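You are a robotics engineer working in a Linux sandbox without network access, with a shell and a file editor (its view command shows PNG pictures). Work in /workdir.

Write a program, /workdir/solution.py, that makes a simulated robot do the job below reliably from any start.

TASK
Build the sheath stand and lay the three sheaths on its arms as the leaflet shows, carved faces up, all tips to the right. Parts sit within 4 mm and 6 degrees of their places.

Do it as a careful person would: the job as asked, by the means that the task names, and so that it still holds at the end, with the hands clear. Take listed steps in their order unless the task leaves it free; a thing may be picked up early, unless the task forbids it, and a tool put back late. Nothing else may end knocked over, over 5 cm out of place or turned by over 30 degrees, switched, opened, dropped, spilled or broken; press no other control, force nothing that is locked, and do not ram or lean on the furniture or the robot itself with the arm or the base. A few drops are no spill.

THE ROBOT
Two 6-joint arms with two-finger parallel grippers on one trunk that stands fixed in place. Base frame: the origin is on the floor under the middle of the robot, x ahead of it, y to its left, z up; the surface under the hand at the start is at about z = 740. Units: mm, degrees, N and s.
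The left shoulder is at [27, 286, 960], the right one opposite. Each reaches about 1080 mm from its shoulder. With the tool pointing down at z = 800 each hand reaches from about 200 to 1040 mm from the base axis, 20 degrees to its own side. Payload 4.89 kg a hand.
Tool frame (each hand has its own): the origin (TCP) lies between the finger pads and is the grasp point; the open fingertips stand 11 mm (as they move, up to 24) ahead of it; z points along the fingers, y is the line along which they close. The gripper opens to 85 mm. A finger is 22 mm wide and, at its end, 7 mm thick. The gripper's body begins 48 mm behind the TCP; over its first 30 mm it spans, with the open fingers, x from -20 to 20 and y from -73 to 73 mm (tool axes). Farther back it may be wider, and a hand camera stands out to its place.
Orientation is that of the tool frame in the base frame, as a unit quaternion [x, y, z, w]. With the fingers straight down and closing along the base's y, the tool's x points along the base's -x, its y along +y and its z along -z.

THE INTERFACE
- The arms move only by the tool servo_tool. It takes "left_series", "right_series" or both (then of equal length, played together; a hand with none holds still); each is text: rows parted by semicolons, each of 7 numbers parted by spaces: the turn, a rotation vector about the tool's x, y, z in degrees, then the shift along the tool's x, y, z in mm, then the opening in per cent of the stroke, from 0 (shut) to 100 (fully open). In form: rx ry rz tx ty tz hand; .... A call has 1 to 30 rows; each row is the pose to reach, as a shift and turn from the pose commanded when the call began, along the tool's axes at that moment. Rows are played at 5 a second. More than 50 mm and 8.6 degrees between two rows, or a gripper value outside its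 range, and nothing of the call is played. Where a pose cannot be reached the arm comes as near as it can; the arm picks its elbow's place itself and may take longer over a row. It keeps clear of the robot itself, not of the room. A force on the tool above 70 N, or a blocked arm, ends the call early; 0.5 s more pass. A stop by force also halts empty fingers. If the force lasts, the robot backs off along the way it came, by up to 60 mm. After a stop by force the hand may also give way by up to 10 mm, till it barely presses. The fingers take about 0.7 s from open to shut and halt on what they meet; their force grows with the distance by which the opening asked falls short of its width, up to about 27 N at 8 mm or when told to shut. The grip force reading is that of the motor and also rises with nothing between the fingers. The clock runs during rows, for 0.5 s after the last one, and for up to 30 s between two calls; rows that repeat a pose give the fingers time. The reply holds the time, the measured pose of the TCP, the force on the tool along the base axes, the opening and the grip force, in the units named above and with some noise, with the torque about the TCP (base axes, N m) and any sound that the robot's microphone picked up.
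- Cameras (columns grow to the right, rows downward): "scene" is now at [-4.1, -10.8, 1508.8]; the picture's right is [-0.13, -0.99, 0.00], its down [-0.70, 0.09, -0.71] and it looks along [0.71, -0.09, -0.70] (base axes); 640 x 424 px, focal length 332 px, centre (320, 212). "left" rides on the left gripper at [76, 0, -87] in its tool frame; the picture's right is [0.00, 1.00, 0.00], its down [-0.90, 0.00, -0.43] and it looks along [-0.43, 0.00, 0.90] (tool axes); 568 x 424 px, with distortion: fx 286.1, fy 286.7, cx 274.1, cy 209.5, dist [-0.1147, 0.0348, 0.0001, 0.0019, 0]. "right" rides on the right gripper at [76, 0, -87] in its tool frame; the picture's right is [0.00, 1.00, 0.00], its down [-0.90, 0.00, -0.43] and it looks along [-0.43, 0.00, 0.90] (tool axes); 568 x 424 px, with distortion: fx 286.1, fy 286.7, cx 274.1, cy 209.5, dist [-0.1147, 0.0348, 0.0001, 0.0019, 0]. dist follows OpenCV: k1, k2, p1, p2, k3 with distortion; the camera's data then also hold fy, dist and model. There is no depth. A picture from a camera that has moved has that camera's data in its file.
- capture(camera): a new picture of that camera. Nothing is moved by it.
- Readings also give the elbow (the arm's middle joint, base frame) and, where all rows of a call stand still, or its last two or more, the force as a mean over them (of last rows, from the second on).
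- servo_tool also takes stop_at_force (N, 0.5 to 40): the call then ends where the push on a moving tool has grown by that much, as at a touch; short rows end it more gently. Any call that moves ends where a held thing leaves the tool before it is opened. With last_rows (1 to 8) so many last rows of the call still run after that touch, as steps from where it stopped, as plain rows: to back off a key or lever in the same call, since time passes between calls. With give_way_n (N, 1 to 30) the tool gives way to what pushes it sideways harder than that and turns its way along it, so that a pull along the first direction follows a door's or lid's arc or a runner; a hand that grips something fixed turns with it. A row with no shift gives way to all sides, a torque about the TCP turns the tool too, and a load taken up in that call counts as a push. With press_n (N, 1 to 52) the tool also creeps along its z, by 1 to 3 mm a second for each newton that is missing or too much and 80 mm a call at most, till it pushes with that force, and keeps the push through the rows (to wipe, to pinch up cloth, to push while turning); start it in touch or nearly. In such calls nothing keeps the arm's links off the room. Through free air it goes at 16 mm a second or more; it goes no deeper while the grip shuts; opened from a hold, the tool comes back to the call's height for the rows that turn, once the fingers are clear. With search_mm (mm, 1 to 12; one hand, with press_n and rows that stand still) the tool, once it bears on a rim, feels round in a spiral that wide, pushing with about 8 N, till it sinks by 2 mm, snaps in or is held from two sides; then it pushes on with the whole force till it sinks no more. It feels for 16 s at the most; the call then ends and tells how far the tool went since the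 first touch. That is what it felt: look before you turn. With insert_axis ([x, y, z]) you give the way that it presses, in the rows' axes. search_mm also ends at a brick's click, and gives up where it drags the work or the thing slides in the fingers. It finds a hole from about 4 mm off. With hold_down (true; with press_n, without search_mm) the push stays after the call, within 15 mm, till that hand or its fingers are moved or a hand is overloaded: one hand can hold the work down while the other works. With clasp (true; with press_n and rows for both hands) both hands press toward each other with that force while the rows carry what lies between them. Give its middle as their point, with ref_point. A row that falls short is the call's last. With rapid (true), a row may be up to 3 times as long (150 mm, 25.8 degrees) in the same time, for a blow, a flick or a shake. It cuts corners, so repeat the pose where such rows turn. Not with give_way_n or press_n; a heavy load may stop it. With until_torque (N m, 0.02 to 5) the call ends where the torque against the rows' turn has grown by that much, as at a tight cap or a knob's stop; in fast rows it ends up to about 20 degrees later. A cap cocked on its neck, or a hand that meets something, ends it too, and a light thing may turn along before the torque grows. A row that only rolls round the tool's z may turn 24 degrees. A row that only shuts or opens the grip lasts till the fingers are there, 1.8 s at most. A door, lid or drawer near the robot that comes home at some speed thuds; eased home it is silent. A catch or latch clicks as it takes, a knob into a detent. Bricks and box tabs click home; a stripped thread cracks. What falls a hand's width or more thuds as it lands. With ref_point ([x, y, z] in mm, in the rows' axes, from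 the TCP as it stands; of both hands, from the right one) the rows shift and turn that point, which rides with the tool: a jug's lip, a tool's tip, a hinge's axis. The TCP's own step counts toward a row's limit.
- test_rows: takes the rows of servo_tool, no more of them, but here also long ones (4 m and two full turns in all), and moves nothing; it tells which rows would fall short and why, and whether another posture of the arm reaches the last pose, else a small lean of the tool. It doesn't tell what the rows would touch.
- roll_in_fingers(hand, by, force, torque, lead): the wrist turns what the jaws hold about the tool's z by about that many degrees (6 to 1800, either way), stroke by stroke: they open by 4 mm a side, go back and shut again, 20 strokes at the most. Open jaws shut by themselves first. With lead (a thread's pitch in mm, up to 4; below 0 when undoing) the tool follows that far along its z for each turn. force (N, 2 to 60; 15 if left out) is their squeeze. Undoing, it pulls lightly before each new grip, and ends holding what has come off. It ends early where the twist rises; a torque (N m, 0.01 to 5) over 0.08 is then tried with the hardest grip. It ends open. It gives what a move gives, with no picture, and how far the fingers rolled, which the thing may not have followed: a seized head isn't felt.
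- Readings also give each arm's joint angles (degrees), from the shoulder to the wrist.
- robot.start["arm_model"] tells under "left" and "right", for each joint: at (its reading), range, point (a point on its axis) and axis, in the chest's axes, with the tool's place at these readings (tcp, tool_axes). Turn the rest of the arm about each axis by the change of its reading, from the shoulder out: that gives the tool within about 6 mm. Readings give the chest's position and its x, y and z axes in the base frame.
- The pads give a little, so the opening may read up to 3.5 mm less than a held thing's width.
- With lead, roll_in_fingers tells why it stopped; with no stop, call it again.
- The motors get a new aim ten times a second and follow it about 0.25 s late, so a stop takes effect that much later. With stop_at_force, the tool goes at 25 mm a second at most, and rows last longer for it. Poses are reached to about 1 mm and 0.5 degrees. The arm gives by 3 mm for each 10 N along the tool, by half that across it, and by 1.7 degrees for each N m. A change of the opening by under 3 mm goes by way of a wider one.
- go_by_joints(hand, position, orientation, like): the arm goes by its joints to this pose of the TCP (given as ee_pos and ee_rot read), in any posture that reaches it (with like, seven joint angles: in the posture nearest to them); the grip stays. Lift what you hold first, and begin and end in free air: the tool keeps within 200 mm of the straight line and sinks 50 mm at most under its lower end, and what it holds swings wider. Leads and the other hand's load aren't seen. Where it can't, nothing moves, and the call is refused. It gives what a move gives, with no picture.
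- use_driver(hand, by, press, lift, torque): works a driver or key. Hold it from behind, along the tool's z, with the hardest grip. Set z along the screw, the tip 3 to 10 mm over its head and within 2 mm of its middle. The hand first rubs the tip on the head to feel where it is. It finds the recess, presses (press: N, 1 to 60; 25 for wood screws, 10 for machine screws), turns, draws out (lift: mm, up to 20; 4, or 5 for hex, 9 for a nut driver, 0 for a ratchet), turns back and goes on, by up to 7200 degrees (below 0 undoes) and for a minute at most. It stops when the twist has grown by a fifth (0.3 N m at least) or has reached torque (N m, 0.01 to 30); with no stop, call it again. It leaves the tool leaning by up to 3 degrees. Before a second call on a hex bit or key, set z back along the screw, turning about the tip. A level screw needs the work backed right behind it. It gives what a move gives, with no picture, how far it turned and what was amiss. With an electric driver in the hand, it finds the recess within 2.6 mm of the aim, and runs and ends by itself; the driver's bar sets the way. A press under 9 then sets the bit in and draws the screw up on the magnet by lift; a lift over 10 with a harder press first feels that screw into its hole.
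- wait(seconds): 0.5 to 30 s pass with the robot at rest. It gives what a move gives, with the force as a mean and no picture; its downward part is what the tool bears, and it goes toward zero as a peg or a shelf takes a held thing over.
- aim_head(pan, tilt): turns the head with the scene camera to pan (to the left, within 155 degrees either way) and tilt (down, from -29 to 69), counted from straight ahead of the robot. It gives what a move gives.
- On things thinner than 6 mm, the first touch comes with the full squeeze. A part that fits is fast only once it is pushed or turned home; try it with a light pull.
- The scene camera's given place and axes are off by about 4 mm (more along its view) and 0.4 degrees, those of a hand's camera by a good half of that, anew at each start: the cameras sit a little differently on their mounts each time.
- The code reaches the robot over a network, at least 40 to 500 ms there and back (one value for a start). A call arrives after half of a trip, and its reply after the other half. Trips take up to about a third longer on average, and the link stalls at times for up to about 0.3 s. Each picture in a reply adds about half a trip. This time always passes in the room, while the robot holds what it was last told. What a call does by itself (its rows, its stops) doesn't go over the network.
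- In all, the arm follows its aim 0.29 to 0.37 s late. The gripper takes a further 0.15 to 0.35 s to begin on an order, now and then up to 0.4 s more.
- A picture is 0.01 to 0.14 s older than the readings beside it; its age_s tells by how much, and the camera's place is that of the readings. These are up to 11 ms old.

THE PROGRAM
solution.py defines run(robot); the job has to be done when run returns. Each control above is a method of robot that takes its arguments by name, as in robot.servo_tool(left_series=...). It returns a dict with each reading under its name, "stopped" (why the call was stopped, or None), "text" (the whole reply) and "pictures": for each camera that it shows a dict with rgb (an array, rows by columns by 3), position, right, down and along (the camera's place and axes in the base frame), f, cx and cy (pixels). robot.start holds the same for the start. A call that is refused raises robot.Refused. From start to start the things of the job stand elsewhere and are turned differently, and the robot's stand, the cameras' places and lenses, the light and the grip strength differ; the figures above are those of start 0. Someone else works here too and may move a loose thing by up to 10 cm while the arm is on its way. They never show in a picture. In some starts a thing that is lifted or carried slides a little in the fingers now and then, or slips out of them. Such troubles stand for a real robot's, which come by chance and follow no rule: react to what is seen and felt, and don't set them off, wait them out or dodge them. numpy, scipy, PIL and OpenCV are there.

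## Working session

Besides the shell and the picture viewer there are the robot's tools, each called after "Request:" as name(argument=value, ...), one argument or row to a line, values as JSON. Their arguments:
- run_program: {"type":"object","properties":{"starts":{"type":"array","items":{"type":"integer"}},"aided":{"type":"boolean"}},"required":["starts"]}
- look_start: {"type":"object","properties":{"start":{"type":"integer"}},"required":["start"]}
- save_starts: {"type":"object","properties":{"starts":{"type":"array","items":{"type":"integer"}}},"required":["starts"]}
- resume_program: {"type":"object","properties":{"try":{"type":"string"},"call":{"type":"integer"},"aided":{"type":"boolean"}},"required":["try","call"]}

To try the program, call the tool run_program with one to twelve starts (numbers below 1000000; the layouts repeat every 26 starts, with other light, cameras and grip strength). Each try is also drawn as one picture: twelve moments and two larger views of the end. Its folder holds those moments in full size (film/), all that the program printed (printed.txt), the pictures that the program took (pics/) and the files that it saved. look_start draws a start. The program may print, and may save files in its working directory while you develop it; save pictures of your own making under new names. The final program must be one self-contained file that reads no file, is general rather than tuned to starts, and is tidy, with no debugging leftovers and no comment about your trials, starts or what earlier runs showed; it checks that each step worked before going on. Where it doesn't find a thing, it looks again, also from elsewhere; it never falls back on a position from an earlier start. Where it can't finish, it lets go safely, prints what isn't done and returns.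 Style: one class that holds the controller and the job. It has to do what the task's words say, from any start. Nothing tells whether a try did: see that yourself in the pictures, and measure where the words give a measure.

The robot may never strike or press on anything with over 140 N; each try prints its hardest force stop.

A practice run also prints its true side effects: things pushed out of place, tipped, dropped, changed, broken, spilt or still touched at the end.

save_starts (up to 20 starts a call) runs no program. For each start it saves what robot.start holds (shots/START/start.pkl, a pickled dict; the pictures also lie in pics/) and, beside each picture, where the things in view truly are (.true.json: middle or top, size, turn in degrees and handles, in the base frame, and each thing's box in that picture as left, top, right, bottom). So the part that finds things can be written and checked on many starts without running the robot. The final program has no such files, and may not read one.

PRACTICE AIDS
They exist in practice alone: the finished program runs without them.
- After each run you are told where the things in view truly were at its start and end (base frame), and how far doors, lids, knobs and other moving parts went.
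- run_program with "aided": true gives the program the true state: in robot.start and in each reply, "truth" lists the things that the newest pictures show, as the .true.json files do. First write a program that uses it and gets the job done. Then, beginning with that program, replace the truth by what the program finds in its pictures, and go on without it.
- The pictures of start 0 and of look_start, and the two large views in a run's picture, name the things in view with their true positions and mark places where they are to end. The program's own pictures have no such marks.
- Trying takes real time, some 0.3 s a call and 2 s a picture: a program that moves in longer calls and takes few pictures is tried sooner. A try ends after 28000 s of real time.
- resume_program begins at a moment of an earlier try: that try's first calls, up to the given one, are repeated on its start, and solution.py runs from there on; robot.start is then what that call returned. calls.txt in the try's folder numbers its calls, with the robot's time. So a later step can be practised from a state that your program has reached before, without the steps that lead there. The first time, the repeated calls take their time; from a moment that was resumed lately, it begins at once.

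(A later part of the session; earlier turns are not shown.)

```bash
cd /workdir && cat src/40_class.py | head -700
```

```text
# ---------------------------------------------------------------- the job

def joint(out, depth, force, tips, slack, beyond=.5, lean=np.eye(4), way=None, release=PLAY + 1):
    """How a kind of part goes to its seat, in the base's frame.

    out, depth: the way out of the joint, and how deep it is. force: the push that means it has caught.
    tips: the part's points that have to meet the joint. slack: how far it may shift and turn once it is in.
    beyond: how far it is pushed past its seat. lean: its pose in the hand at that time, from the seat.
    way: the shifts by which it leaves the joint. release: how much the fingers open to let it go.
    """
    way = np.array([out * (depth + 3), out * (depth + 15)] if way is None else way)
    return Record(out=out, depth=depth, force=force, tips=np.array(tips, float), firm=firmness(*slack),
                  beyond=beyond, lean=lean, way=way, release=release)


ENDS = [(-POST_X, 0, 0), (POST_X, 0, 0)]
JOINTS = {"upright": joint(EZ, 20, 8, [(0, 0, -113)], ((2, 2, .15), (.3, .3, 1.5))),
          "rail": joint(EZ, 26, 5, ENDS, (2, 1)),
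          "arm": joint(-EY, 20.5, 2, [(0, 42.7, -5.6)], (2, 3), 2.0),
          "finial": joint(EZ, 11.5, 4, [(0, 0, -14.5)], (2, 3)),
          "sheath": joint(EZ, 0, 1.5, ENDS, ((4, 4, .3), (1.5, .2, 3)), 2.0, pose((0, 5.8, 5.5), (-18, 0, .6)),
                          [(0, -24 * k, 3 + 6.5 * k) for k in range(4)], 31)}
POSTS = [pose((x, POST_Y, 107)) for x in (-POST_X, POST_X)]

# The leaflet's steps: the kind of part and its seat in the base's frame.
STEPS = [Record(number=k, name=name, seat=seat, joint=JOINTS[name.split()[-1]]) for k, (name, seat) in enumerate(chain(
    [("upright", post) for post in POSTS],
    [("rail", pose((0, POST_Y + 14.1, 195.7)))],
    [("arm", post @ pose((0, -49.3, z + 5.6))) for z in HOLES_Z for post in POSTS],
    [("finial", post @ pose((0, DOWEL_Y, 116.7))) for post in POSTS],
    [(name + " sheath", pose((0, -26, 121.2 + z))) for name, z in zip(("dark", "red", "pale"), HOLES_Z)]))]

LIFT = np.array([(0, 0, 20), (0, 0, 45)])
SURVEY = [((640, 330, 1200), 0, -2), ((720, 260, 1150), 0, 14), ((800, 450, 1080), -75, 12)]
SURE = .42                          # the score from which a fit is believed
NOTHING = np.zeros((0, 3, 5))


class StandBuilder:
    """Builds the sheath stand and lays the sheaths on it. A step that goes wrong raises RuntimeError."""

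    def __init__(self, robot):
        self.robot = robot
        self.parts = [Record(number=k, name=name, model=KIT[name], T=None, last=None, hand=None, seat=None, step=None)
                      for k, name in enumerate(["base"] + [step.name for step in STEPS])]
        self.base = self.parts[0]
        self.mounts = {hand: np.eye(4) for hand in HANDS}
        self.mount_weights = block_diag(*[firmness(3, .4)] * 2)
        self.table_hue = dict.fromkeys(HANDS)
        self.room = self.reserved = NOTHING
        self.zone = self.site = self.lens = None
        self.ready = self.reviewed = False
        self.read(robot.start)
        self.opening = dict.fromkeys(HANDS, STROKE)

    # ------------------------------------------------------------ moving

    def read(self, reply):
        self.reply = reply
        self.tool = {hand: pose(reply[hand + "_ee_pos"], Rotation.from_quat(reply[hand + "_ee_rot"]).as_matrix())
                     for hand in HANDS}
        self.width = {hand: reply[hand + "_grip_width"] for hand in HANDS}
        for part in self.parts:
            if part.hand:
                part.T = self.tool[part.hand] @ part.held

    def load_of(self, hand):
        return next((part for part in self.parts if part.hand == hand), None)

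    def arm(self, hand):
        return limb(hand, self.tool[hand], self.width[hand])

    def things(self, *left_out):
        """Boxes round the room's things and all parts whose place is known."""
        return np.concatenate([self.room] + [placed(part.T, part.model.boxes) for part in self.parts
                                             if part.T is not None and part not in left_out])

    def servo(self, hand, poses, **options):
        """One call: the tool goes through the poses. Returns why it was stopped, or None."""
        rows = [[*turn_of(step), *step[:3, 3], self.opening[hand] / STROKE * 100]
                for step in inverse(self.tool[hand]) @ np.array(poses)]
        series = ";".join(" ".join(f"{value:.3f}" for value in row) for row in rows)
        self.read(self.robot.servo_tool(**{hand + "_series": series}, **options))
        part = self.load_of(hand)
        if part and self.width[hand] < part.width - 6:
            self.lose(part)
            raise RuntimeError(f"the {part.name} slipped out of the {hand} hand")
        return self.reply["stopped"]

    def follow(self, hand, poses):
        """Takes the tool through free air, in as many calls as it needs."""
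        poses = list(poses)
        while poses:
            poses = straight(self.tool[hand], poses[0], 48, 8.3) + poses[1:]
            stopped = self.servo(hand, poses[:30])
            far, turn = apart(self.tool[hand], poses[:30][-1])
            if stopped or far > 15 or turn > 5:
                raise RuntimeError(f"the {hand} arm did not get there: {stopped or 'it fell short'}")
            poses = poses[30:]

    def glide(self, hand, goal, mm=25.0):
        self.follow(hand, straight(self.tool[hand], goal, mm, 5) + [goal])

    def settle(self, hand, goal, points, tolerance, axis):
        """Glides to the goal and corrects till some points of the tool's frame are right, seen along an axis."""
        for _ in range(4):
            self.glide(hand, goal, 10)
            if np.linalg.norm(np.cross(carry(self.tool[hand] - goal, points), axis), axis=1).max() < tolerance:
                break

    def push(self, hand, shift, force, mm=1.5):
        """Moves the tool slowly in a straight line till it meets a force. Returns whether it did."""
        goal = shifted(self.tool[hand], shift)
        poses = straight(self.tool[hand], goal, max(mm, np.linalg.norm(shift) / 28))
        return bool(self.servo(hand, poses + [goal], stop_at_force=force))

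    def set_opening(self, hand, width):
        self.opening[hand] = min(width, STROKE)
        self.servo(hand, [self.tool[hand]])

    def route_to(self, hand, goal):
        part = self.load_of(hand)
        load = placed(part.held, part.model.boxes) if part else ()
        fixed = np.concatenate([self.things(part), self.arm(OTHER[hand])])
        if room_at(hand, goal[None], [self.opening[hand] or self.width[hand]], fixed)[0] < -2:
            return None
        width = max(self.width[hand], self.opening[hand])
        return route(hand, self.tool[hand], goal, width, load, fixed, self.zone[0][0] + 10 if part else 0)

    def travel(self, hand, goal, beyond=()):
        """Goes to the goal round all that is known; the other arm makes room for it and for the poses beyond."""
        other, poses = OTHER[hand], np.array([goal, *beyond])
        crowded = room_at(hand, poses, np.full(len(poses), self.width[hand]), self.arm(other), 40).min() < 20
        way = None if crowded and not self.load_of(other) else self.route_to(hand, goal)
        if way is None and not self.load_of(other):
            self.park(other)
            way = self.route_to(hand, goal)
        if way is None:
            raise RuntimeError(f"no free way for the {hand} arm")
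        self.follow(hand, way + [goal])

    def park(self, hand):
        """Takes an arm out of the way; if the other one bars it, that goes first."""
        for mover in (hand, OTHER[hand], hand):
            if apart(self.tool[hand], PARKED[hand])[0] > 20:
                self.follow(mover, self.route_to(mover, PARKED[mover]) or [])
        if apart(self.tool[hand], PARKED[hand])[0] > 20:
            raise RuntimeError(f"no free way to park the {hand} arm")

    # ------------------------------------------------------------ looking

    def view(self, hand):
        picture = self.robot.capture(camera=hand)["pictures"][hand]
        view = make_view(picture, hand, self.mounts[hand], self.table_hue[hand], dict(self.tool),
                         np.concatenate([self.arm(h) for h in HANDS]))
        if self.table_hue[hand] is None:
            self.table_hue[hand] = view.table
        self.lens = view
        return view

    def guess(self, part):
        """What is known of a part's pose, as the start of a fit."""
        if part.hand:
            firm = firmness_about(part.held[1, :3], .15, 6, 1.5 if part.name == "finial" else 6, .25)
        else:
            firm = part.step.joint.firm if part.step else resting(part.T)
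        return Record(model=part.model, T=part.held if part.hand else part.T, firm=firm, hand=part.hand,
                      screens=self.things(part))

    def lying_parts(self):
        return [part for part in self.parts if part.hand is None and part.seat is None]

    def missing(self):
        return [part for part in self.parts if part.T is None]

    def lose(self, part):
        part.last = part.last if part.T is None else part.T[:3, 3]
        part.T = part.hand = part.seat = part.step = None

    def search(self, views, rests=None):
        """Looks in the views for the parts whose place is not known, the large ones first."""
        for name in sorted({part.name for part in self.missing()}, key=lambda name: -KIT[name].half.prod()):
            parts, model = [part for part in self.missing() if part.name == name], KIT[name]
            riders = [part for part in self.parts if part.step and name == "base"]
            core = np.concatenate([model.core] + [placed(part.seat, part.model.core) for part in riders])
            found = find_lying(Record(**{**vars(model), "core": core}), views, self.things(*riders), len(parts),
                               model.rests[:rests], ((520, 1260), (-790, 770)))
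            for part, guess in zip(parts, found):
                if guess.score > (SURE if rests is None else SURE / 2):
                    self.put(part, guess.T)

    def observe(self, views):
        """Follows the lying parts in the views; one that is not where it was is looked for."""
        parts = [part for part in self.lying_parts() if part.T is not None]
        guesses = [self.guess(part) for part in parts]
        fit(guesses, views, SEEK)
        for part, guess in zip(parts, guesses):
            if guess.sight > .5 and guess.score > SURE:
                self.put(part, guess.T)
            elif guess.sight > .6 and guess.score < SURE * .8:
                self.lose(part)
        self.search(views)

    def put(self, part, T):
        """Notes where a part is; what is mounted goes with the base."""
        if part is self.base:
            for other in self.parts:
                if other.seat is not None:
                    other.T = T @ other.seat
        part.T = T

    def overview(self):
        """Pictures of the whole table from both hands."""
        views = []
        for place, turn, pitch in SURVEY:
            for hand in HANDS:
                self.opening[hand] = STROKE
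                self.follow(hand, self.route_to(hand, MIRROR[hand] @ camera_at(place, turn, pitch) @ MIRROR[hand]) or [])
            views += [self.view(hand) for hand in HANDS]
        return views

    def calibrate(self, guesses, views, reaches):
        """Fits the guesses, and learns from them how the cameras sit on the hands."""
        corrections, weights = fit(guesses, views, reaches, self.mount_weights)
        self.mount_weights = inverse(inverse(weights) + inverse(block_diag(*[firmness(.15, .025)] * 2)))
        for hand in HANDS:
            self.mounts[hand] = self.mounts[hand] @ corrections[hand]
        for view in views:
            view.T = view.T @ corrections[view.hand]

    def survey(self):
        """The first look: finds the leaflet and all parts, and learns how the cameras sit."""
        views = self.overview()
        for hand in HANDS:
            self.travel(hand, MIRROR[hand] @ camera_at((760, 120, 1050), 60, -5) @ MIRROR[hand])
            views.append(self.view(hand))
        leaflet = find_leaflet(views)
        if leaflet is None:
            raise RuntimeError("the leaflet was not found")
        self.room = np.array([box((-8, 8), (-218, 218), (0, 305), leaflet @ pose(turn=EY * 27))])
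        self.search(views, 2)
        found = [part for part in self.parts if part.T is not None]
        guesses = [self.guess(part) for part in found]
        self.calibrate(guesses, views, (8, 8, 6, 6, 4, 4, 3, 3, 2, 2))
        for part, guess in zip(found, guesses):
            part.T = guess.T if guess.score > SURE and part.name == "upright" else None
        self.search(views, 1)
        self.search(views)
        self.furnish(leaflet)

    def furnish(self, leaflet):
        """Notes the wall, the next bench and the part of the table to work on, going by the leaflet in its middle."""
        x, y = leaflet[:2, 3]
        self.zone = (x - 465, y - 520), (x, y + 520)
        self.room = np.concatenate([self.room[:1], [box((-500, 1500), (y - 900, y - 775), (0, 2000)),
                                                    box((500, 1500), (y + 725, 1500), (0, 1050))]])

    def look_around(self):
        """Looks for the missing parts: first where they were last, then all over the table."""
        places = [(*part.last[:2], TABLE) for part in self.missing() if part.last is not None] * 2
        places += [(x, y, TABLE) for x in (860, 680, 1030) for y in (0, 220, -220, 440, -440, 620, -620)]
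        views = []
        for k, place in enumerate(np.array(places, float)):
            hands = sorted(HANDS, key=lambda hand: -place[1] * MIRROR[hand][1, 1] + 300 * (hand == HANDS[k % 2]))
            for hand in hands:
                if not self.load_of(hand):
                    self.opening[hand] = STROKE
                    if self.take_vantage(hand, place, [], NOTHING, (55, 70), (260, 320)):
                        views.append(self.view(hand))
                        self.observe(views[-3:])
                        break
            if not self.missing():
                return
        raise RuntimeError(f"the {self.missing()[0].name} was not found")

    def vantages(self, hand, target, parts, busy, rises, distances):
        """Tool poses from which the camera tells best how the parts lie round a target, the best first."""
        sights = [-heading(turn) * np.cos(rise) - EZ * np.sin(rise)
                  for turn in range(0, 360, 15) for rise in np.radians(rises)]
        places = np.array([facing(sight, -EZ, target - sight * far) for sight in sights for far in distances])
        tools = places[:, None] @ np.array([pose(turn=EZ * roll) for roll in range(0, 360, 30)]) @ inverse(CAMERA)
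        q = joints(hand, tools)
        costs = np.where(leeway(q) > 6, effort(q, joints(hand, self.tool[hand])) / 30, np.inf)
        reached = np.isfinite(costs)
        costs[reached] += np.where(room_at(hand, tools[reached], np.full(reached.sum(), self.opening[hand]),
< truncated lines 288-432 >
...rts[0].name} keeps moving")

    def check_hold(self, part, views):
        """Finds how a held part really lies in the fingers. Returns whether it was seen."""
        rings = [[pose((6 * x, 0, 6 * z), EY * 8 * turn) @ part.held for x, z, turn in product(steps, repeat=3)]
                 for steps in (range(-1, 2), range(-3, 4))]
        best = refit(self.guess(part), views, *rings)
        if best.score < SURE * .8:
            return False
        part.held, part.T = best.T, self.tool[part.hand] @ best.T
        return True

    def hand_over(self, part, goals, way):
        """Passes a part to the other hand, in a grip with which that can set it down. Returns False if none does."""
        giver, taker, fixed = part.hand, OTHER[part.hand], self.things(part)
        takes = self.takings(taker, part, goals, way, fixed)
        plan = self.meeting(part, giver, inverse(part.held), part.width, takes, fixed,
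                            joints(giver, self.tool[giver])) if len(takes.costs) else None
        if plan is None:
            return False
        self.park(taker)
        self.travel(giver, plan.T @ inverse(part.held))
        self.opening[taker] = plan.width + PLAY
        self.travel(taker, backed(part.T @ plan.grip, STANDOFF))
        if not self.check_hold(part, [self.view(hand) for hand in HANDS]):
            raise RuntimeError(f"the {part.name} is not seen in the {giver} hand")
        if room_at(taker, (part.T @ plan.grip)[None], [plan.width + PLAY], self.arm(giver))[0] > 7:
            width = part.width
            self.close_on(taker, part, part.T, plan.grip, plan.width)
            self.set_opening(giver, width + PLAY + 2)
            self.glide(giver, backed(self.tool[giver], STANDOFF))
        return True

    def goal_for(self, part, goals, way):
        """Index of the goal that suits the present grip best, or None."""
        grip = Record(tools=inverse(part.held)[None], widths=np.array([part.width]), costs=np.zeros(1))
        costs, best = self.placings(part.hand, grip, goals, way, self.things(part), least=-.5)
        return best[0] if np.isfinite(costs[0]) else None

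    def fetch(self, parts, goals, way):
        """Gets one of the parts into a hand that can bring it to a goal. Returns it and that goal's index, or None."""
        self.empty_hands(parts)
        part = next((part for part in parts if part.hand), None) or self.pick(parts, goals, way)
        for _ in range(4 if part else 0):
            index = self.goal_for(part, goals, way)
            if index is not None:
                return part, index
            if not self.hand_over(part, goals, way):
                break
        return None

    def let_go(self, part, play):
        """Opens the fingers and draws the hand back."""
        hand, part.hand = part.hand, None
        self.set_opening(hand, part.width + play)
        self.glide(hand, backed(self.tool[hand], STANDOFF), 15)

    # ------------------------------------------------------------ making room

    def set_down(self, part, goals):
        """Brings a part to one of some places on the table."""
        fetched = self.fetch([part], goals, LIFT)
        if fetched is None:
            raise RuntimeError(f"no way to move the {part.name}")
        hand, goal = part.hand, goals[fetched[1]]
        self.travel(hand, shifted(goal, LIFT[-1]) @ inverse(part.held), [goal @ inverse(part.held)])
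        self.check_hold(part, [self.view(hand)])
        self.glide(hand, shifted(goal, EZ * 10) @ inverse(part.held), 12)
        self.push(hand, -EZ * 11, 7)
        self.let_go(part, PLAY + 1)
        part.T = goal
        self.observe([self.view(hand)])

    def put_aside(self, part, near=None):
        """Lays a part on a free place away from the stand, near where it is or near a given point."""
        places = level_grid((self.zone[0][0] + 25, 960), (self.zone[0][1], self.zone[1][1]), 25.0).reshape(-1, 3)
        spots = np.concatenate([shifted(np.tile(lying(part.model, part.model.rests[0], (0, 0), turn), (len(places), 1, 1)),
                                        places * (1, 1, 0)) for turn in range(0, 360, 30)])
        boxes = placed(spots, part.model.boxes)
        room = gaps(boxes, np.concatenate([self.things(part), self.reserved]), 40)
        inside = (boxes[..., 0, 3] - np.abs(boxes[..., 0, :3] * boxes[..., 4]).sum(-1)).min(1) > self.zone[0][0]
        far, turn = apart(part.T if near is None else pose(near, part.T[:3, :3]), spots)
        costs = np.where(inside & (room > 15), far + turn - 10 * room + np.maximum(spots[:, 0, 3] - 850, 0) * 3, np.inf)
        if np.isinf(costs.min()):
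            raise RuntimeError(f"no free place for the {part.name}")
        self.set_down(part, spots[np.argsort(costs)[:min(np.isfinite(costs).sum(), 12)]])

    def empty_hands(self, kept=()):
        for part in self.parts:
            if part.hand and part not in kept:
                self.put_aside(part)

    def well_sited(self, T):
        """Whether a base at T faces the robot where both hands can work on it."""
        return (T[0, 3] < 932 and abs(T[1, 3]) < 135 and -T[1, 0] > np.cos(np.radians(28))
                and gaps(placed(T, self.base.model.core)[None], self.room)[0] > 25)

    def plan_slide(self):
        """How to slide the base to a good site, or else toward one, with few things in the way."""
        base = self.base
        turns = (np.arange(-200, 201, 10) - (turn_of(base.T)[2] + 90) % 10)
        moves = np.array(list(product(np.arange(800, 981, 15) - base.T[0, 3], np.arange(-120, 121, 20) - base.T[1, 3], turns)))
        poses = slides(base.T, moves, 11)
        boxes, sites = placed(poses, base.model.core)[:, :, 0], poses[:, -1]
        askew = np.degrees(np.arccos(np.clip(-sites[:, 1, 0], -1, 1)))
        costs = (np.abs(sites[:, 0, 3] - 860) / 60 + np.abs(sites[:, 1, 3]) / 100 + askew / 10 + np.abs(moves[:, 2]) / 200
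                 + 30 * ((askew > 15) | (sites[:, 0, 3] > 925)))
        for part in self.lying_parts()[1:]:
            costs += grazes(boxes, placed(part.T, part.model.boxes)) * (3 + part.model.half.max() / 30)
        costs[grazes(boxes, self.room) | (gaps(boxes[:, -1:], self.room, 50) < 45)] = np.inf
        picks = [(hand, self.pickings(hand, base, self.things(base))) for hand in HANDS]
        for k in np.argsort(costs)[:np.isfinite(costs).sum()]:
            for hand, grips in picks:
                tools = poses[k] @ grips.tools[:, None]
                q = joints(hand, np.concatenate([tools, backed(tools[:, -1:], STANDOFF)], 1))
                fits = (leeway(q).min(1) > 4) & (np.abs(np.diff(q, axis=1)).max((1, 2)) < 60)
                for n in sorted(np.nonzero(fits)[0], key=lambda n: grips.costs[n] + 20 * grips.tools[n, 2, 2]):
                    if room_at(hand, tools[n], np.full(11, grips.widths[n] + PLAY), self.room).min() > 10:
                        return Record(move=moves[k], poses=poses[k], hand=hand, grip=grips.tools[n], width=grips.widths[n])
        raise RuntimeError("no way to slide the base")

    def slide_base(self, plan):
        """Pinches the base between a mortise and its end, and slides it over the table."""
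        base, hand = self.base, plan.hand
        self.park(OTHER[hand])
        if self.take(base, hand, plan.grip, plan.width):
            count = 3 + int(max(np.linalg.norm(plan.move[:2]) / 4, abs(plan.move[2]) / 3))
            poses = slides(base.T, plan.move[None], count)[0]
            self.follow(hand, shifted(poses, EZ) @ inverse(base.held))
            self.let_go(base, PLAY + 1)
            base.T = poses[-1]
            self.observe([self.view(hand)])

    def in_the_way(self, poses):
        """A lying part that bars the base's way, or that could not be taken up once the stand has grown; or None."""
        boxes = placed(poses, self.base.model.core)[:, 0]
        for part in self.lying_parts()[1:]:
            if grazes(boxes[None], placed(part.T, part.model.boxes))[0]:
                return part
            if self.well_sited(self.site) and apart(part.T, self.site)[0] < 330:
                last = max(k for k, step in enumerate(STEPS) if step.name == part.name)
                fixed = np.concatenate([self.room, boxes[-1:]] + [placed(self.site @ step.seat, KIT[step.name].boxes)
                                                                  for step in STEPS[:last]])
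                if not any((self.pickings(hand, part, fixed, 10).costs < 6).any() for hand in HANDS):
                    return part
        return None

    def prepare_site(self):
        """Takes one step toward a base that faces the robot, with room to work round it."""
        self.ready = False
        self.empty_hands()
        plan = None if self.well_sited(self.base.T) else self.plan_slide()
        poses = plan.poses if plan else self.base.T[None]
        self.site = poses[-1]
        self.reserved = np.concatenate([placed(poses, self.base.model.core)[:, 0],
                                        [box((-190, 190), (-150, 300), (-14, 200), self.site)]])
        part = self.in_the_way(poses)
        if part:
            self.put_aside(part)
        elif plan:
            self.slide_base(plan)
        else:
            self.ready = True

    # ------------------------------------------------------------ building

    def sitter(self, step):
        """The part that has been brought to a step's seat, or None."""
        return next((part for part in self.parts if part.step is step), None)

    def hosts_of(self, step):
        """The parts that take or bear a step's part."""
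        if step.name == "upright":
            return [self.base]
        return [self.sitter(post) for post in STEPS[:2] if post.seat[0, 3] * step.seat[0, 3] >= 0]

    def frame_of(self, step):
        """The base's frame, going by the parts that bear a step's part."""
        if step.name == "upright":
            return self.base.T
        hosts = self.hosts_of(step)
        frames = [host.T @ inverse(host.seat) for host in hosts]
        if len(hosts) == 1:
            return frames[0]
        left, right = (carry(frame, step.seat[:3, 3] + EX * host.seat[0, 3]) for frame, host in zip(frames, hosts))
        return facing(EZ, np.cross(EZ, right - left), (left + right) / 2) @ pose(-step.seat[:3, 3])

    def align(self, part, step):
        """Measures a held part and the parts that are to take it, with both cameras."""
        views, hosts = [self.view(hand) for hand in HANDS], self.hosts_of(step)
        self.check_hold(part, views)
        self.follow_base(views)
        guesses = [self.guess(one) for one in (part, *hosts)]
        self.calibrate(guesses, views, (6, 5, 4, 3, 2, 2))
        for one, guess in zip((part, *hosts), guesses):
            if guess.score < SURE * .8:
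                self.observe(views)
                raise RuntimeError(f"the {one.name} is not seen where it should be")
        part.held, part.T = guesses[0].T, self.tool[part.hand] @ guesses[0].T
        for host, guess in zip(hosts, guesses[1:]):
            self.put(host, guess.T)

    def follow_base(self, views):
        """Measures the base anew if the views show that it has moved, and takes all on it to be in its seat."""
        still, moved = self.guess(self.base), self.guess(self.base)
        still.firm = firmness(.08, .03)
        fit([still, moved], views, SEEK)
        self.put(self.base, moved.T if moved.sight > .3 and moved.score > max(still.score + .15, SURE) else self.base.T)

    def rock_in(self, part, step, aim):
        """Eases the rail off the uprights' tops into their slots: one lower edge first, up to the wall, then righted."""
        hand, frame = part.hand, self.frame_of(step)

        def tool(side, y, z, tilt):
            edge = pose(aim[:3, 3] - EY * 6 * side)
            return frame @ edge @ pose((0, y * side, 13 + z), EX * tilt * side) @ inverse(edge) @ aim @ inverse(part.held)

        side = max((1, -1), key=lambda side: room_at(hand, tool(side, 2, 0, 10)[None], [part.width],
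                                                     self.arm(OTHER[hand]), 60)[0])
        self.glide(hand, shifted(self.tool[hand], EZ * 3), 3)
        self.settle(hand, tool(side, 2, 3, 10), carry(part.held, step.joint.tips), .7, EZ)
        self.push(hand, -EZ * 5.5, 2.5)
        self.servo(hand, [tool(side, *row) for row in (
            (1, -1.8, 10), (0, -1.8, 10), (-1, -1.8, 10), (-2, -1.8, 10), (-2, -2.4, 9), (-2, -3, 8), (-2, -3.6, 6),
            (-1.5, -4.3, 4), (-1, -5, 2), (0, -6, 0), (0, -6, 0))], stop_at_force=6)

    def insert(self, part, step, aim):
        """Pushes a held part home. Where it catches, it is drawn out and tried a little to the side."""
        hand, fitting = part.hand, step.joint
        out = self.frame_of(step)[:3, :3] @ fitting.out

        def short():
            return ((carry(part.T, fitting.tips) - carry(self.frame_of(step) @ aim, fitting.tips)) @ out).max()

        for attempt in range(14):
            if attempt % 2 == 0 and attempt:
                self.align(part, step)
            aside = carry(facing(fitting.out, EX), heading(137.5 * attempt)) * .38 * np.sqrt(attempt)
            hover = self.frame_of(step) @ shifted(aim, fitting.way[0] + aside)
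            self.settle(hand, hover @ inverse(part.held), carry(part.held, fitting.tips), .55, out)
            for again in range(3):
                self.push(hand, -out * (short() + fitting.beyond), fitting.force * (1 + bool(again)))
                if step.name == "rail" and 8 < short() < 17 and not again:
                    self.rock_in(part, step, aim)
                    self.push(hand, -out * (short() + fitting.beyond), fitting.force)
                if short() > 3:
                    break
                self.align(part, step)
                if short() < 1 + again / 2:
                    return
            self.glide(hand, shifted(self.tool[hand], out * (fitting.depth + 4 - short())), 4)
        raise RuntimeError(f"the {part.name} does not go in")

    def inspect(self, steps, views):
        """Measures how the parts of these steps sit. One that is not seen twice running counts as missing."""
        self.follow_base(views)
        for step in filter(self.sitter, STEPS[:2] + [step for step in steps if step.name != "upright"]):
            part = self.sitter(step)
            part.T = seat = self.frame_of(step) @ part.seat
            guess = refit(self.guess(part), views, [seat @ pose(axis * mm) for axis in np.eye(3) for mm in (-5, 5)])
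            seen = guess.score > SURE * .8
            part.T = guess.T if seen else seat
            part.miss = carry(inverse(seat) @ part.T, step.joint.tips / 2) - step.joint.tips / 2
            if step in steps and (seen or guess.sight > .4):
                if not seen and not part.sits:
                    self.lose(part)
                part.sits = seen and np.linalg.norm(part.miss, axis=1).max() < 3

    def look_over(self, steps):
```

```bash
cd /workdir && sed -n 286,434p src/40_class.py
```

```text
        reached = np.isfinite(costs)
        costs[reached] += np.where(room_at(hand, tools[reached], np.full(reached.sum(), self.opening[hand]),
                                           np.concatenate([self.things(), busy, self.arm(OTHER[hand])]), 25) > 24, 0, np.inf)
        tools, costs = tools[np.arange(len(tools)), costs.argmin(1)], costs.min(1)
        order = np.argsort(costs)[:min(np.isfinite(costs).sum(), 120)]
        for part in parts:
            guess, point = self.guess(part), carry(inverse(part.T), target)
            screens = np.concatenate([guess.screens, self.arm(OTHER[hand])])
            known = guess.firm + weights_from(self.lens, self.tool[OTHER[hand]] @ CAMERA, part.model, part.T, screens) / 4
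            for k in order:
                own = np.concatenate([screens, placed(tools[k], hand_boxes(self.opening[hand]))])
                costs[k] += doubt(known + weights_from(self.lens, tools[k] @ CAMERA, part.model, part.T, own), point)
        return tools[order[np.argsort(costs[order])]]

    def take_vantage(self, hand, target, parts, busy, rises=(22, 36, 50, 65), distances=(170, 220, 280)):
        """Takes the hand to where it sees the parts round a target well. Returns whether it found such a place."""
        for tool in self.vantages(hand, target, parts, busy, rises, distances)[:8]:
            way = self.route_to(hand, tool)
            if way is not None:
                self.follow(hand, way + [tool])
                return True
        return False

    # ------------------------------------------------------------ taking things up

    def placings(self, hand, grips, goals, way, fixed, enough=40, least=1.5):
        """Cost of setting a part down with each grip, and the goal that is best for it."""
        tools = (goals[:, None] @ grips.tools).reshape(-1, 4, 4)
        costs = strain(hand, tools, np.tile(grips.widths, len(goals)), way, fixed,
                       np.tile(grips.costs, len(goals)) + effort(joints(hand, tools), joints(hand, PARKED[hand])) / 6,
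                       enough, least).reshape(len(goals), -1)
        return costs.min(0), costs.argmin(0)

    def meeting(self, part, giver, grip, width, takes, fixed, start):
        """The best way to hand a part over: cost, the part's pose, and the taker's grip and width; or None."""
        taker = OTHER[giver]
        giving = np.concatenate([placed(backed(grip, back), hand_boxes(width + extra))
                                 for back, extra in ((0, 0), (0, PLAY), (30, PLAY), (STANDOFF, PLAY))])
        gap = np.min([gaps(hands_at(backed(takes.tools, back), takes.widths + PLAY), giving, 40)
                      for back in (0, STANDOFF)], axis=0)
        costs = np.where(gap > 12, takes.costs + 40 / np.maximum(gap, 1), np.inf)
        best = np.argsort(costs)[:min(np.isfinite(costs).sum(), 8)]
        poses = np.array([shifted(TURNS, (self.zone[0][0] + x, self.site[1, 3] + y, z))
                          for x in (70, 130) for y in (-130, 0, 130) for z in (880, 950, 1030)]).reshape(-1, 4, 4)
        q = joints(giver, poses @ grip)
        reached = np.minimum(leeway(q), leeway(joints(giver, backed(poses @ grip, STANDOFF)))) > 8
        poses, first = poses[reached], effort(q[reached], start) / 4 + (poses[reached, 2, 3] - TABLE) / 150
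        options = []
        for k in best:
            tools = poses @ takes.tools[k]
            q = joints(taker, tools)
            total = first + costs[k] + effort(q, takes.ends[k]) / 4
            total[np.minimum(leeway(q), leeway(joints(taker, backed(tools, STANDOFF)))) < 8] = np.inf
            options += [(total[n], n, k) for n in np.argsort(total)[:25] if np.isfinite(total[n])]
        for cost, n, k in sorted(options):
            arms = [np.concatenate([limb(hand, backed(poses[n] @ tool, back), wide + PLAY) for back in (0, STANDOFF)])
                    for hand, tool, wide in ((giver, grip, width), (taker, takes.tools[k], takes.widths[k]))]
            both = np.concatenate([*arms, placed(poses[n], part.model.boxes)])
            bulk = np.concatenate([arms[0][len(hand_boxes(0)) - 6:len(arms[0]) // 2], arms[0][-11:]])
            if lowest(both) > TABLE + 45 and gaps(both[None], fixed)[0] > 25 and gaps(bulk[None], arms[1], 40)[0] > 30:
                return Record(cost=cost, T=poses[n], grip=takes.tools[k], width=takes.widths[k])
        return None

    def takings(self, hand, part, goals, way, fixed):
        """The grips with which a hand could set the part down, with its joint angles as it does so."""
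        grips = grips_of(part.name)
        costs, best = self.placings(hand, grips, goals, way, fixed, 200)
        takes = subset(Record(tools=grips.tools, widths=grips.widths, costs=costs), np.isfinite(costs))
        takes.ends = joints(hand, goals[best[np.isfinite(costs)]] @ takes.tools)
        return takes

    def pickings(self, hand, part, fixed, enough=400):
        """The grips with which a hand could take a part from the table."""
        grips = grips_from_above(part.name, part.T)
        tools = part.T @ grips.tools
        grips.costs = strain(hand, tools, grips.widths, LIFT, fixed,
                             grips.costs + effort(joints(hand, tools), joints(hand, PARKED[hand])) / 6, enough)
        return subset(grips, np.isfinite(grips.costs))

    def choose_grip(self, parts, goals, way):
        """Which part to take up, and how, so that it can go to a goal directly or through the other hand; or None."""
        picks = [(part, hand, self.pickings(hand, part, self.things(part))) for part in parts for hand in HANDS]
        picks = [(part, hand, grips) for part, hand, grips in picks if len(grips.costs)]
        options = []
        for n, (part, hand, grips) in enumerate(picks):
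            costs = self.placings(hand, grips, goals, way, self.things(part))[0]
            options += [(costs.min(), n, costs.argmin())] if np.isfinite(costs.min()) else []
        if not options or min(options)[0] > 12:
            for n, (part, hand, grips) in enumerate(picks):
                fixed = self.things(part)
                takes = self.takings(OTHER[hand], part, goals, way, fixed)
                plans = ((k, self.meeting(part, hand, grips.tools[k], grips.widths[k], takes, fixed,
                                          joints(hand, part.T @ grips.tools[k])))
                         for k in np.argsort(grips.costs)[:60 * bool(len(takes.costs))])
                options += islice(((grips.costs[k] + plan.cost, n, k) for k, plan in plans if plan), 6)
        if not options:
            return None
        _, n, k = min(options)
        part, hand, grips = picks[n]
        return part, hand, grips.tools[k], grips.widths[k]

    def close_on(self, hand, part, place, grip, width):
        """Moves the open fingers in along themselves and shuts them on the part."""
        tool, opening = place @ grip, self.opening[hand]
        self.settle(hand, backed(tool, 28), np.zeros((1, 3)), 1.0, tool[:3, 2])
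        if self.push(hand, (tool - self.tool[hand])[:3, 3], 8, 5):
            self.glide(hand, backed(tool, STANDOFF))
            raise RuntimeError(f"the fingers met something on their way to the {part.name}")
        off = inverse(self.tool[hand]) @ tool
        self.set_opening(hand, 0)
        if not -4.5 < self.width[hand] - width < 2.5:
            self.set_opening(hand, opening)
            self.glide(hand, backed(tool, STANDOFF))
            raise RuntimeError(f"the fingers did not close on the {part.name}")
        part.hand, part.width = hand, self.width[hand]
        part.held = pose(off[:3, 3] * (1, 0, 1), turn_of(off) * (0, 1, 0)) @ inverse(grip)
        part.T = self.tool[hand] @ part.held

    def take(self, part, hand, grip, width):
        """Grips a lying part after a look from right above it. Returns False if that shows it has moved."""
        before = part.T
        self.opening[hand] = width + PLAY
        self.travel(hand, backed(before @ grip, STANDOFF), [before @ grip])
        view = self.view(hand)
        self.observe([view])
        if self.missing():
            raise RuntimeError(f"the {self.missing()[0].name} is not where it was")
        if "sheath" in part.name:
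            top = part.T @ pose(turn=EX * 180 * (part.T[2, 2] < 0))
            faces = {True: top, False: top @ pose(turn=EX * 180), None: part.T}
            part.T = faces[carved(view, part.model, top, self.things(part))]
        if max(apart(before, part.T)) > 12 or room_at(hand, (part.T @ grip)[None], [width + PLAY], self.things(part))[0] < 0:
            return False
        self.close_on(hand, part, part.T, grip, width)
        return True

    def pick(self, parts, goals, way):
        """Takes one of the parts up from the table. Returns it, or None if no grip suits."""
        for _ in range(4):
            choice = self.choose_grip(parts, goals, way)
            if choice is None:
                return None
            part, hand, grip, width = choice
            if self.take(part, hand, grip, width):
                self.glide(hand, shifted(self.tool[hand], LIFT[-1]), 15)
                return part
        raise RuntimeError(f"the {parts[0].name} keeps moving")

    def check_hold(self, part, views):
```

```bash
cd /workdir && sed -n 700,820p src/40_class.py; cat src/35_grips.py
```

```text
    def look_over(self, steps):
        """Inspects mounted parts from where both hands see them well."""
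        parts = [self.sitter(step) for step in steps]
        target = np.mean([part.T[:3, 3] for part in parts], axis=0)
        for hand in HANDS:
            self.opening[hand] = STROKE
            self.park(hand)
        for hand in HANDS:
            self.take_vantage(hand, target, parts[-2:], NOTHING, (20, 35, 50), (200, 250) if len(parts) < 3 else (290, 330))
        self.inspect(steps, [self.view(hand) for hand in HANDS])

    def regrip(self, part, step, way):
        """Takes hold again of a mounted part that does not sit right."""
        grips, place = grips_of(part.name), part.T @ step.joint.lean
        costs = {hand: self.placings(hand, grips, place[None], way, self.things(part))[0] for hand in HANDS}
        hand = min(HANDS, key=lambda hand: costs[hand].min() + apart(self.tool[hand], place)[0] / 100)
        if np.isinf(costs[hand].min()):
            raise RuntimeError(f"no way to take the {part.name} again")
        k = costs[hand].argmin()
        self.opening[hand] = grips.widths[k] + step.joint.release
        self.travel(hand, backed(place @ grips.tools[k], STANDOFF), [place @ grips.tools[k]])
        self.close_on(hand, part, place, grips.tools[k], grips.widths[k])
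        part.seat = part.step = None

    def mount(self, step):
        """One of the leaflet's steps: takes a part to its seat, lets go and looks how it sits."""
        fitting, part = step.joint, self.sitter(step)
        way = fitting.way @ self.base.T[:3, :3].T
        if part:
            seat, shifts = part.seat, []
            self.regrip(part, step, way)
        else:
            seats, shifts = step.seat @ KIT[step.name].twins, fitting.way[::-1]
            loose = [part for part in self.parts if part.name == step.name and part.step is None]
            fetched = self.fetch(loose, self.frame_of(step) @ seats @ fitting.lean, way)
            if fetched is None:
                return self.put_aside(max(loose, key=lambda part: bool(part.hand)), carry(self.base.T, -EY * 220))
            part, seat = fetched[0], seats[fetched[1]]
        hand, aim = part.hand, seat @ fitting.lean

        def tool(shift):
            return self.frame_of(step) @ shifted(aim, shift) @ inverse(part.held)

        tools = [tool(shift) for shift in (0, *fitting.way)]
        if len(shifts):
            self.travel(hand, tools[-1], tools)
        busy = np.concatenate([limb(hand, T, part.width + PLAY) for T in (backed(tools[0], STANDOFF), *tools)])
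        target = carry(self.frame_of(step) @ shifted(aim, fitting.way[0]), fitting.tips.mean(0))
        self.take_vantage(OTHER[hand], target, [part, *self.hosts_of(step)], busy)
        self.align(part, step)
        if self.goal_for(part, (self.frame_of(step) @ aim)[None], way) is None:
            raise RuntimeError(f"the {part.name} has slid too far in the fingers")
        for shift in shifts[:-1] if len(shifts) > 2 else ():
            self.glide(hand, tool(shift), 10)
        try:
            self.insert(part, step, aim)
        except RuntimeError:
            for shift in fitting.way:
                self.glide(hand, tool(shift), 5)
            raise
        self.let_go(part, fitting.release)
        part.seat, part.step, part.sits = seat, step, True
        self.inspect([step], [self.view(h) for h in HANDS])

    def undone(self):
        return [step for step in STEPS if not (self.sitter(step) and self.sitter(step).sits)]

    # ------------------------------------------------------------ the whole job

    def advance(self):
        """Does the next piece of the work."""
        if self.zone is None:
            self.survey()
        elif self.missing():
            self.look_around()
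        elif not self.ready or not self.sitter(STEPS[0]) and max(apart(self.base.T, self.site)) > 15:
            self.prepare_site()
        elif not self.undone():
            self.look_over(STEPS)
            self.reviewed = not self.undone()
        else:
            step = self.undone()[0]
            if self.sitter(step):
                self.look_over([step])
            if step in self.undone() and not self.missing():
                self.mount(step)

    def recover(self, again):
        """Gets the hands clear after a trouble; if it has come again, starts afresh with empty hands and a new look."""
        for hand in HANDS:
            if not self.load_of(hand):
                self.set_opening(hand, max(self.opening[hand], 25))
                self.park(hand)
        if again:
            self.empty_hands()
            self.observe(self.overview())

    def run(self):
        troubles, last = 0, None
        for _ in range(100):
            if self.reviewed or troubles > 19:
                break
            try:
                self.advance()
            except (RuntimeError, self.robot.Refused) as trouble:
                print("Trouble:", trouble)
                again, last, troubles = last == len(self.undone()), len(self.undone()), troubles + 1
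                with suppress(RuntimeError, self.robot.Refused):
                    self.recover(again)
        for hand in HANDS:
            with suppress(RuntimeError, self.robot.Refused):
                self.empty_hands()
                self.park(hand)
        print("Not done: " + ", ".join(step.name for step in self.undone()) if self.undone() else "The stand is built.")


def run(robot):
    StandBuilder(robot).run()


# ---------------------------------------------------------------- grips and paths

DEPTH = 12.0                        # how far the fingertips reach past the point that they pinch
PLAY = 12.0                         # how much wider than a part the fingers open
STANDOFF = 60.0                     # how far behind its grip a hand stops to look


def backed(tools, distance):
    """Tool poses moved back along their own z."""
    return shifted(tools, -tools[..., :3, 2] * np.asarray(distance)[..., None])


def hands_at(tools, widths):
    """Boxes (n, k, 3, 5) round a hand at each of the poses and openings."""
    return placed(tools, np.array([hand_boxes(width) for width in widths]))


def lowest(boxes):
    return (boxes[..., 2, 3] - (np.abs(boxes[..., 2, :3]) * boxes[..., 4]).sum(-1)).min(-1)


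def subset(grips, index):
    return Record(tools=grips.tools[index], widths=grips.widths[index], costs=grips.costs[index])


@lru_cache(maxsize=None)
def grips_of(name):
    """Every way to pinch a part: the tool's poses in its frame, the widths, and how poor each grip is."""
    model, found = KIT[name], []
    for axis, width, points in model.pinches:
        for point, side, turn in product(points, (1, -1), range(0, 360, 10)):
            z = pose(turn=axis * turn)[:3, :3] @ np.roll(axis, 1)
            found.append((facing(z, axis * side, point + z * (DEPTH - fingertip(width))), width,
                          (np.linalg.norm(point - model.balance) / 40) ** 2))
    grips = Record(**{key: np.array(column) for key, column in zip(("tools", "widths", "costs"), zip(*found))})
    opened, shut = hands_at(grips.tools, grips.widths + PLAY), hands_at(grips.tools, grips.widths)
    grips = subset(grips, (gaps(opened, model.boxes, 3) > 2) & (gaps(shut[:, 4:], model.boxes, 3) > 0))
    count = len(model.twins) if len(model.twins) > 2 else 1
    return Record(tools=(model.twins[:count, None] @ grips.tools).reshape(-1, 4, 4),
                  widths=np.tile(grips.widths, count), costs=np.tile(grips.costs, count))


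def grips_from_above(name, T):
    """The grips on a part at T that come from above, each drawn back till its fingertips clear the table."""
    grips = grips_of(name)
    grips = subset(grips, (T @ grips.tools)[:, 2, 2] < -.6)
    tools = T @ grips.tools
    back = np.maximum(TABLE + 1.5 - lowest(hands_at(tools, grips.widths)[:, :4]), 0) / -tools[:, 2, 2]
    grips.tools, grips.costs = backed(grips.tools, back), grips.costs * 4 + (back / 9) ** 2
    return subset(grips, back < DEPTH + 2)


def room_at(hand, tools, widths, fixed, limit=20.0):
    """Gap between an arm and the fixed boxes or the table at each tool pose, less a margin for its bulky parts."""
    q = joints(hand, tools)
    hands, links = hands_at(tools, widths), posture(hand, q)[1]
    return np.min([gaps(hands[:, :4], fixed, limit), gaps(hands[:, 4:], fixed, limit + 2) - 2,
                   gaps(links, fixed, limit + 8) - 8, lowest(np.hstack([hands[:, 4:], links])) - TABLE - 5,
                   np.where((leeway(q) > 0) & (lowest(hands[:, :4]) > TABLE), limit, -99)], axis=0)


def strain(hand, tools, widths, way, fixed, costs, enough=40, least=1.0):
    """The costs plus a charge for each tight place; infinite where there is less than the least room.

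    At each pose the hand has to come or go along its fingers while they are open, and along the
    shifts of the way while they are shut. Only the most promising poses are examined.
    """
    ends = [tools, backed(tools, STANDOFF), shifted(tools, way[-1])]
    slack = np.min([leeway(joints(hand, end)) for end in ends], axis=0)
    costs = np.where(slack > 1 + least, costs + 8 / np.maximum(slack, 1), np.inf)
    order = np.argsort(costs)[:np.isfinite(costs).sum()]
    result = np.full(len(costs), np.inf)
    for start in range(0, min(len(order), 6000), 150):
        index, gap = order[start:start + 150], 20.0
        for shift, back, extra in ([(0, b, PLAY) for b in (0, 20, 40, STANDOFF)] + [(s, 0, 0) for s in (0, *way)]):
            if len(index):
                poses = backed(shifted(tools[index], shift), back)
                gap = np.minimum(gap, room_at(hand, poses, widths[index] + extra, fixed))
                index, gap = index[gap > least], gap[gap > least]
        result[index] = costs[index] + 10 / (gap + 1)
        if np.isfinite(result).sum() >= enough:
            break
    return result


def effort(a, b):
    """Rough seconds that an arm needs between two sets of joint angles."""
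    return np.linalg.norm((a - b) * (1.6, 1.6, 1.2, 1, 1, .8), axis=-1) / 40


def sweep(hand, a, b, mm, degrees):
    """Tool poses from one set of joint angles to another, in steps no longer than those given."""
    probe = posture(hand, np.linspace(a, b, 13))[0]
    far, turn = apart(probe[:-1], probe[1:])
    count = max(int(np.ceil(12 * max(far.max() / mm, turn.max() / degrees))), 1)
    return posture(hand, np.linspace(a, b, count + 1))[0]


def straight(A, B, mm=40.0, degrees=7.5):
    """Tool poses along the straight line from A to B, without A."""
    far, turn = apart(A, B)
    count = max(int(np.ceil(max(far / mm, turn / degrees))), 1)
    return [between(A, B, (k + 1) / count) for k in range(count)]


def slides(T, moves, count):
    """Poses (n, count, 4, 4) of a part that slides from T by each move (x, y, turn); the shift is done early."""
    shares = np.linspace(0, 1, count)
    turns = Rotation.from_rotvec(np.outer(moves[:, 2, None] * shares, EZ), degrees=True).as_matrix()
    poses = np.tile(T, (len(moves), count, 1, 1))
    poses[..., :3, :3] = turns.reshape(-1, count, 3, 3) @ T[:3, :3]
    poses[..., :2, 3] += moves[:, None, :2] * np.minimum(2.5 * shares, 1)[:, None]
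    return poses


def grazes(ways, fixed):
    """Which ways, each a row of boxes, come near the fixed boxes, and nearer than they begin."""
    return gaps(ways, fixed, 20) < gaps(ways[:, :1], fixed, 20) - 2


def route(hand, start, goal, width, load, fixed, front):
    """Tool poses of a free way from start to goal for a hand, or None.

    Its load, boxes in the tool's frame, is kept over the table, which begins at x = front.
    """
    def room(tools):
        gap = room_at(hand, tools, np.full(len(tools), width), fixed)
        if len(load):
            loads = placed(tools, load)
            gap = np.min([gap, gaps(loads, fixed, 20), lowest(loads) - TABLE, loads[..., 0, 3].mean(1) - front], axis=0)
        return np.minimum(gap, np.maximum(lowest(placed(tools, hand_boxes(width)[:4])) - TABLE - 15, 1))

    def free(a, b):
        tools = sweep(hand, a, b, 12, 4)
        ways = [np.add(*apart(end, tools)) for end in (start, goal)]
        needed = np.minimum(15, np.min([gap - 1 + way / 8 for gap, way in zip(end_gaps, ways)], axis=0))
        return (room(tools) >= needed).all()

    end_gaps = np.minimum(room(np.array([start, goal])), 10)
    side = MIRROR[hand][1, 1]
    stops = [start, goal]
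    stops += [shifted(backed(end, back), shift) for end in (start, goal) for back in (0, 70)
              for shift in ((0, 0, 0), (0, 0, 50), (0, 0, 130), (0, 0, 240), (-70, 0, 40), (-30, 120 * side, 90))]
    stops += [shifted(between(start, goal, .5), (x, 0, z)) for x in (0, -90) for z in (80, 200)]
    stops += [pose((x, y * side, 1080), end[:3, :3])
              for x, y in product((600, 710), (150, 400)) for end in (start, goal, PARKED[hand])]
    q = joints(hand, np.array(stops))
    q = q[(leeway(q) > 1) & (room(np.array(stops)) > 5) | (np.arange(len(q)) < 2)]
    lengths, known = effort(q[:, None], q) + .3, set()
    for _ in range(400):
        before = dijkstra(lengths, indices=1, return_predecessors=True)[1]
        if before[0] < 0:
            return None
        path = [0]
        while path[-1] != 1:
            path.append(before[path[-1]])
        for i, j in zip(path, path[1:]):
            if (i, j) not in known and not free(q[i], q[j]):
                lengths[i, j] = lengths[j, i] = np.inf
                break
            known.add((i, j))
        else:
            return [T for i, j in zip(path, path[1:]) for T in sweep(hand, q[i], q[j], 42, 7.6)[1:]]
    return None


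def camera_at(place, turn=0.0, pitch=0.0):
    """Tool pose that has its camera at the place, turned about the vertical and pitched forward from straight down."""
    T = pose(turn=EZ * turn) @ pose(turn=-EY * pitch) @ facing(-EZ, EY)
    return shifted(T, place - carry(T, CAMERA[:3, 3]))


TURNS = np.array([pose(turn=R) for R in Rotation.random(500, 0).as_matrix()])
PARKED = {hand: MIRROR[hand] @ camera_at((480, 380, 1160), 0, 5) @ MIRROR[hand] for hand in HANDS}
```

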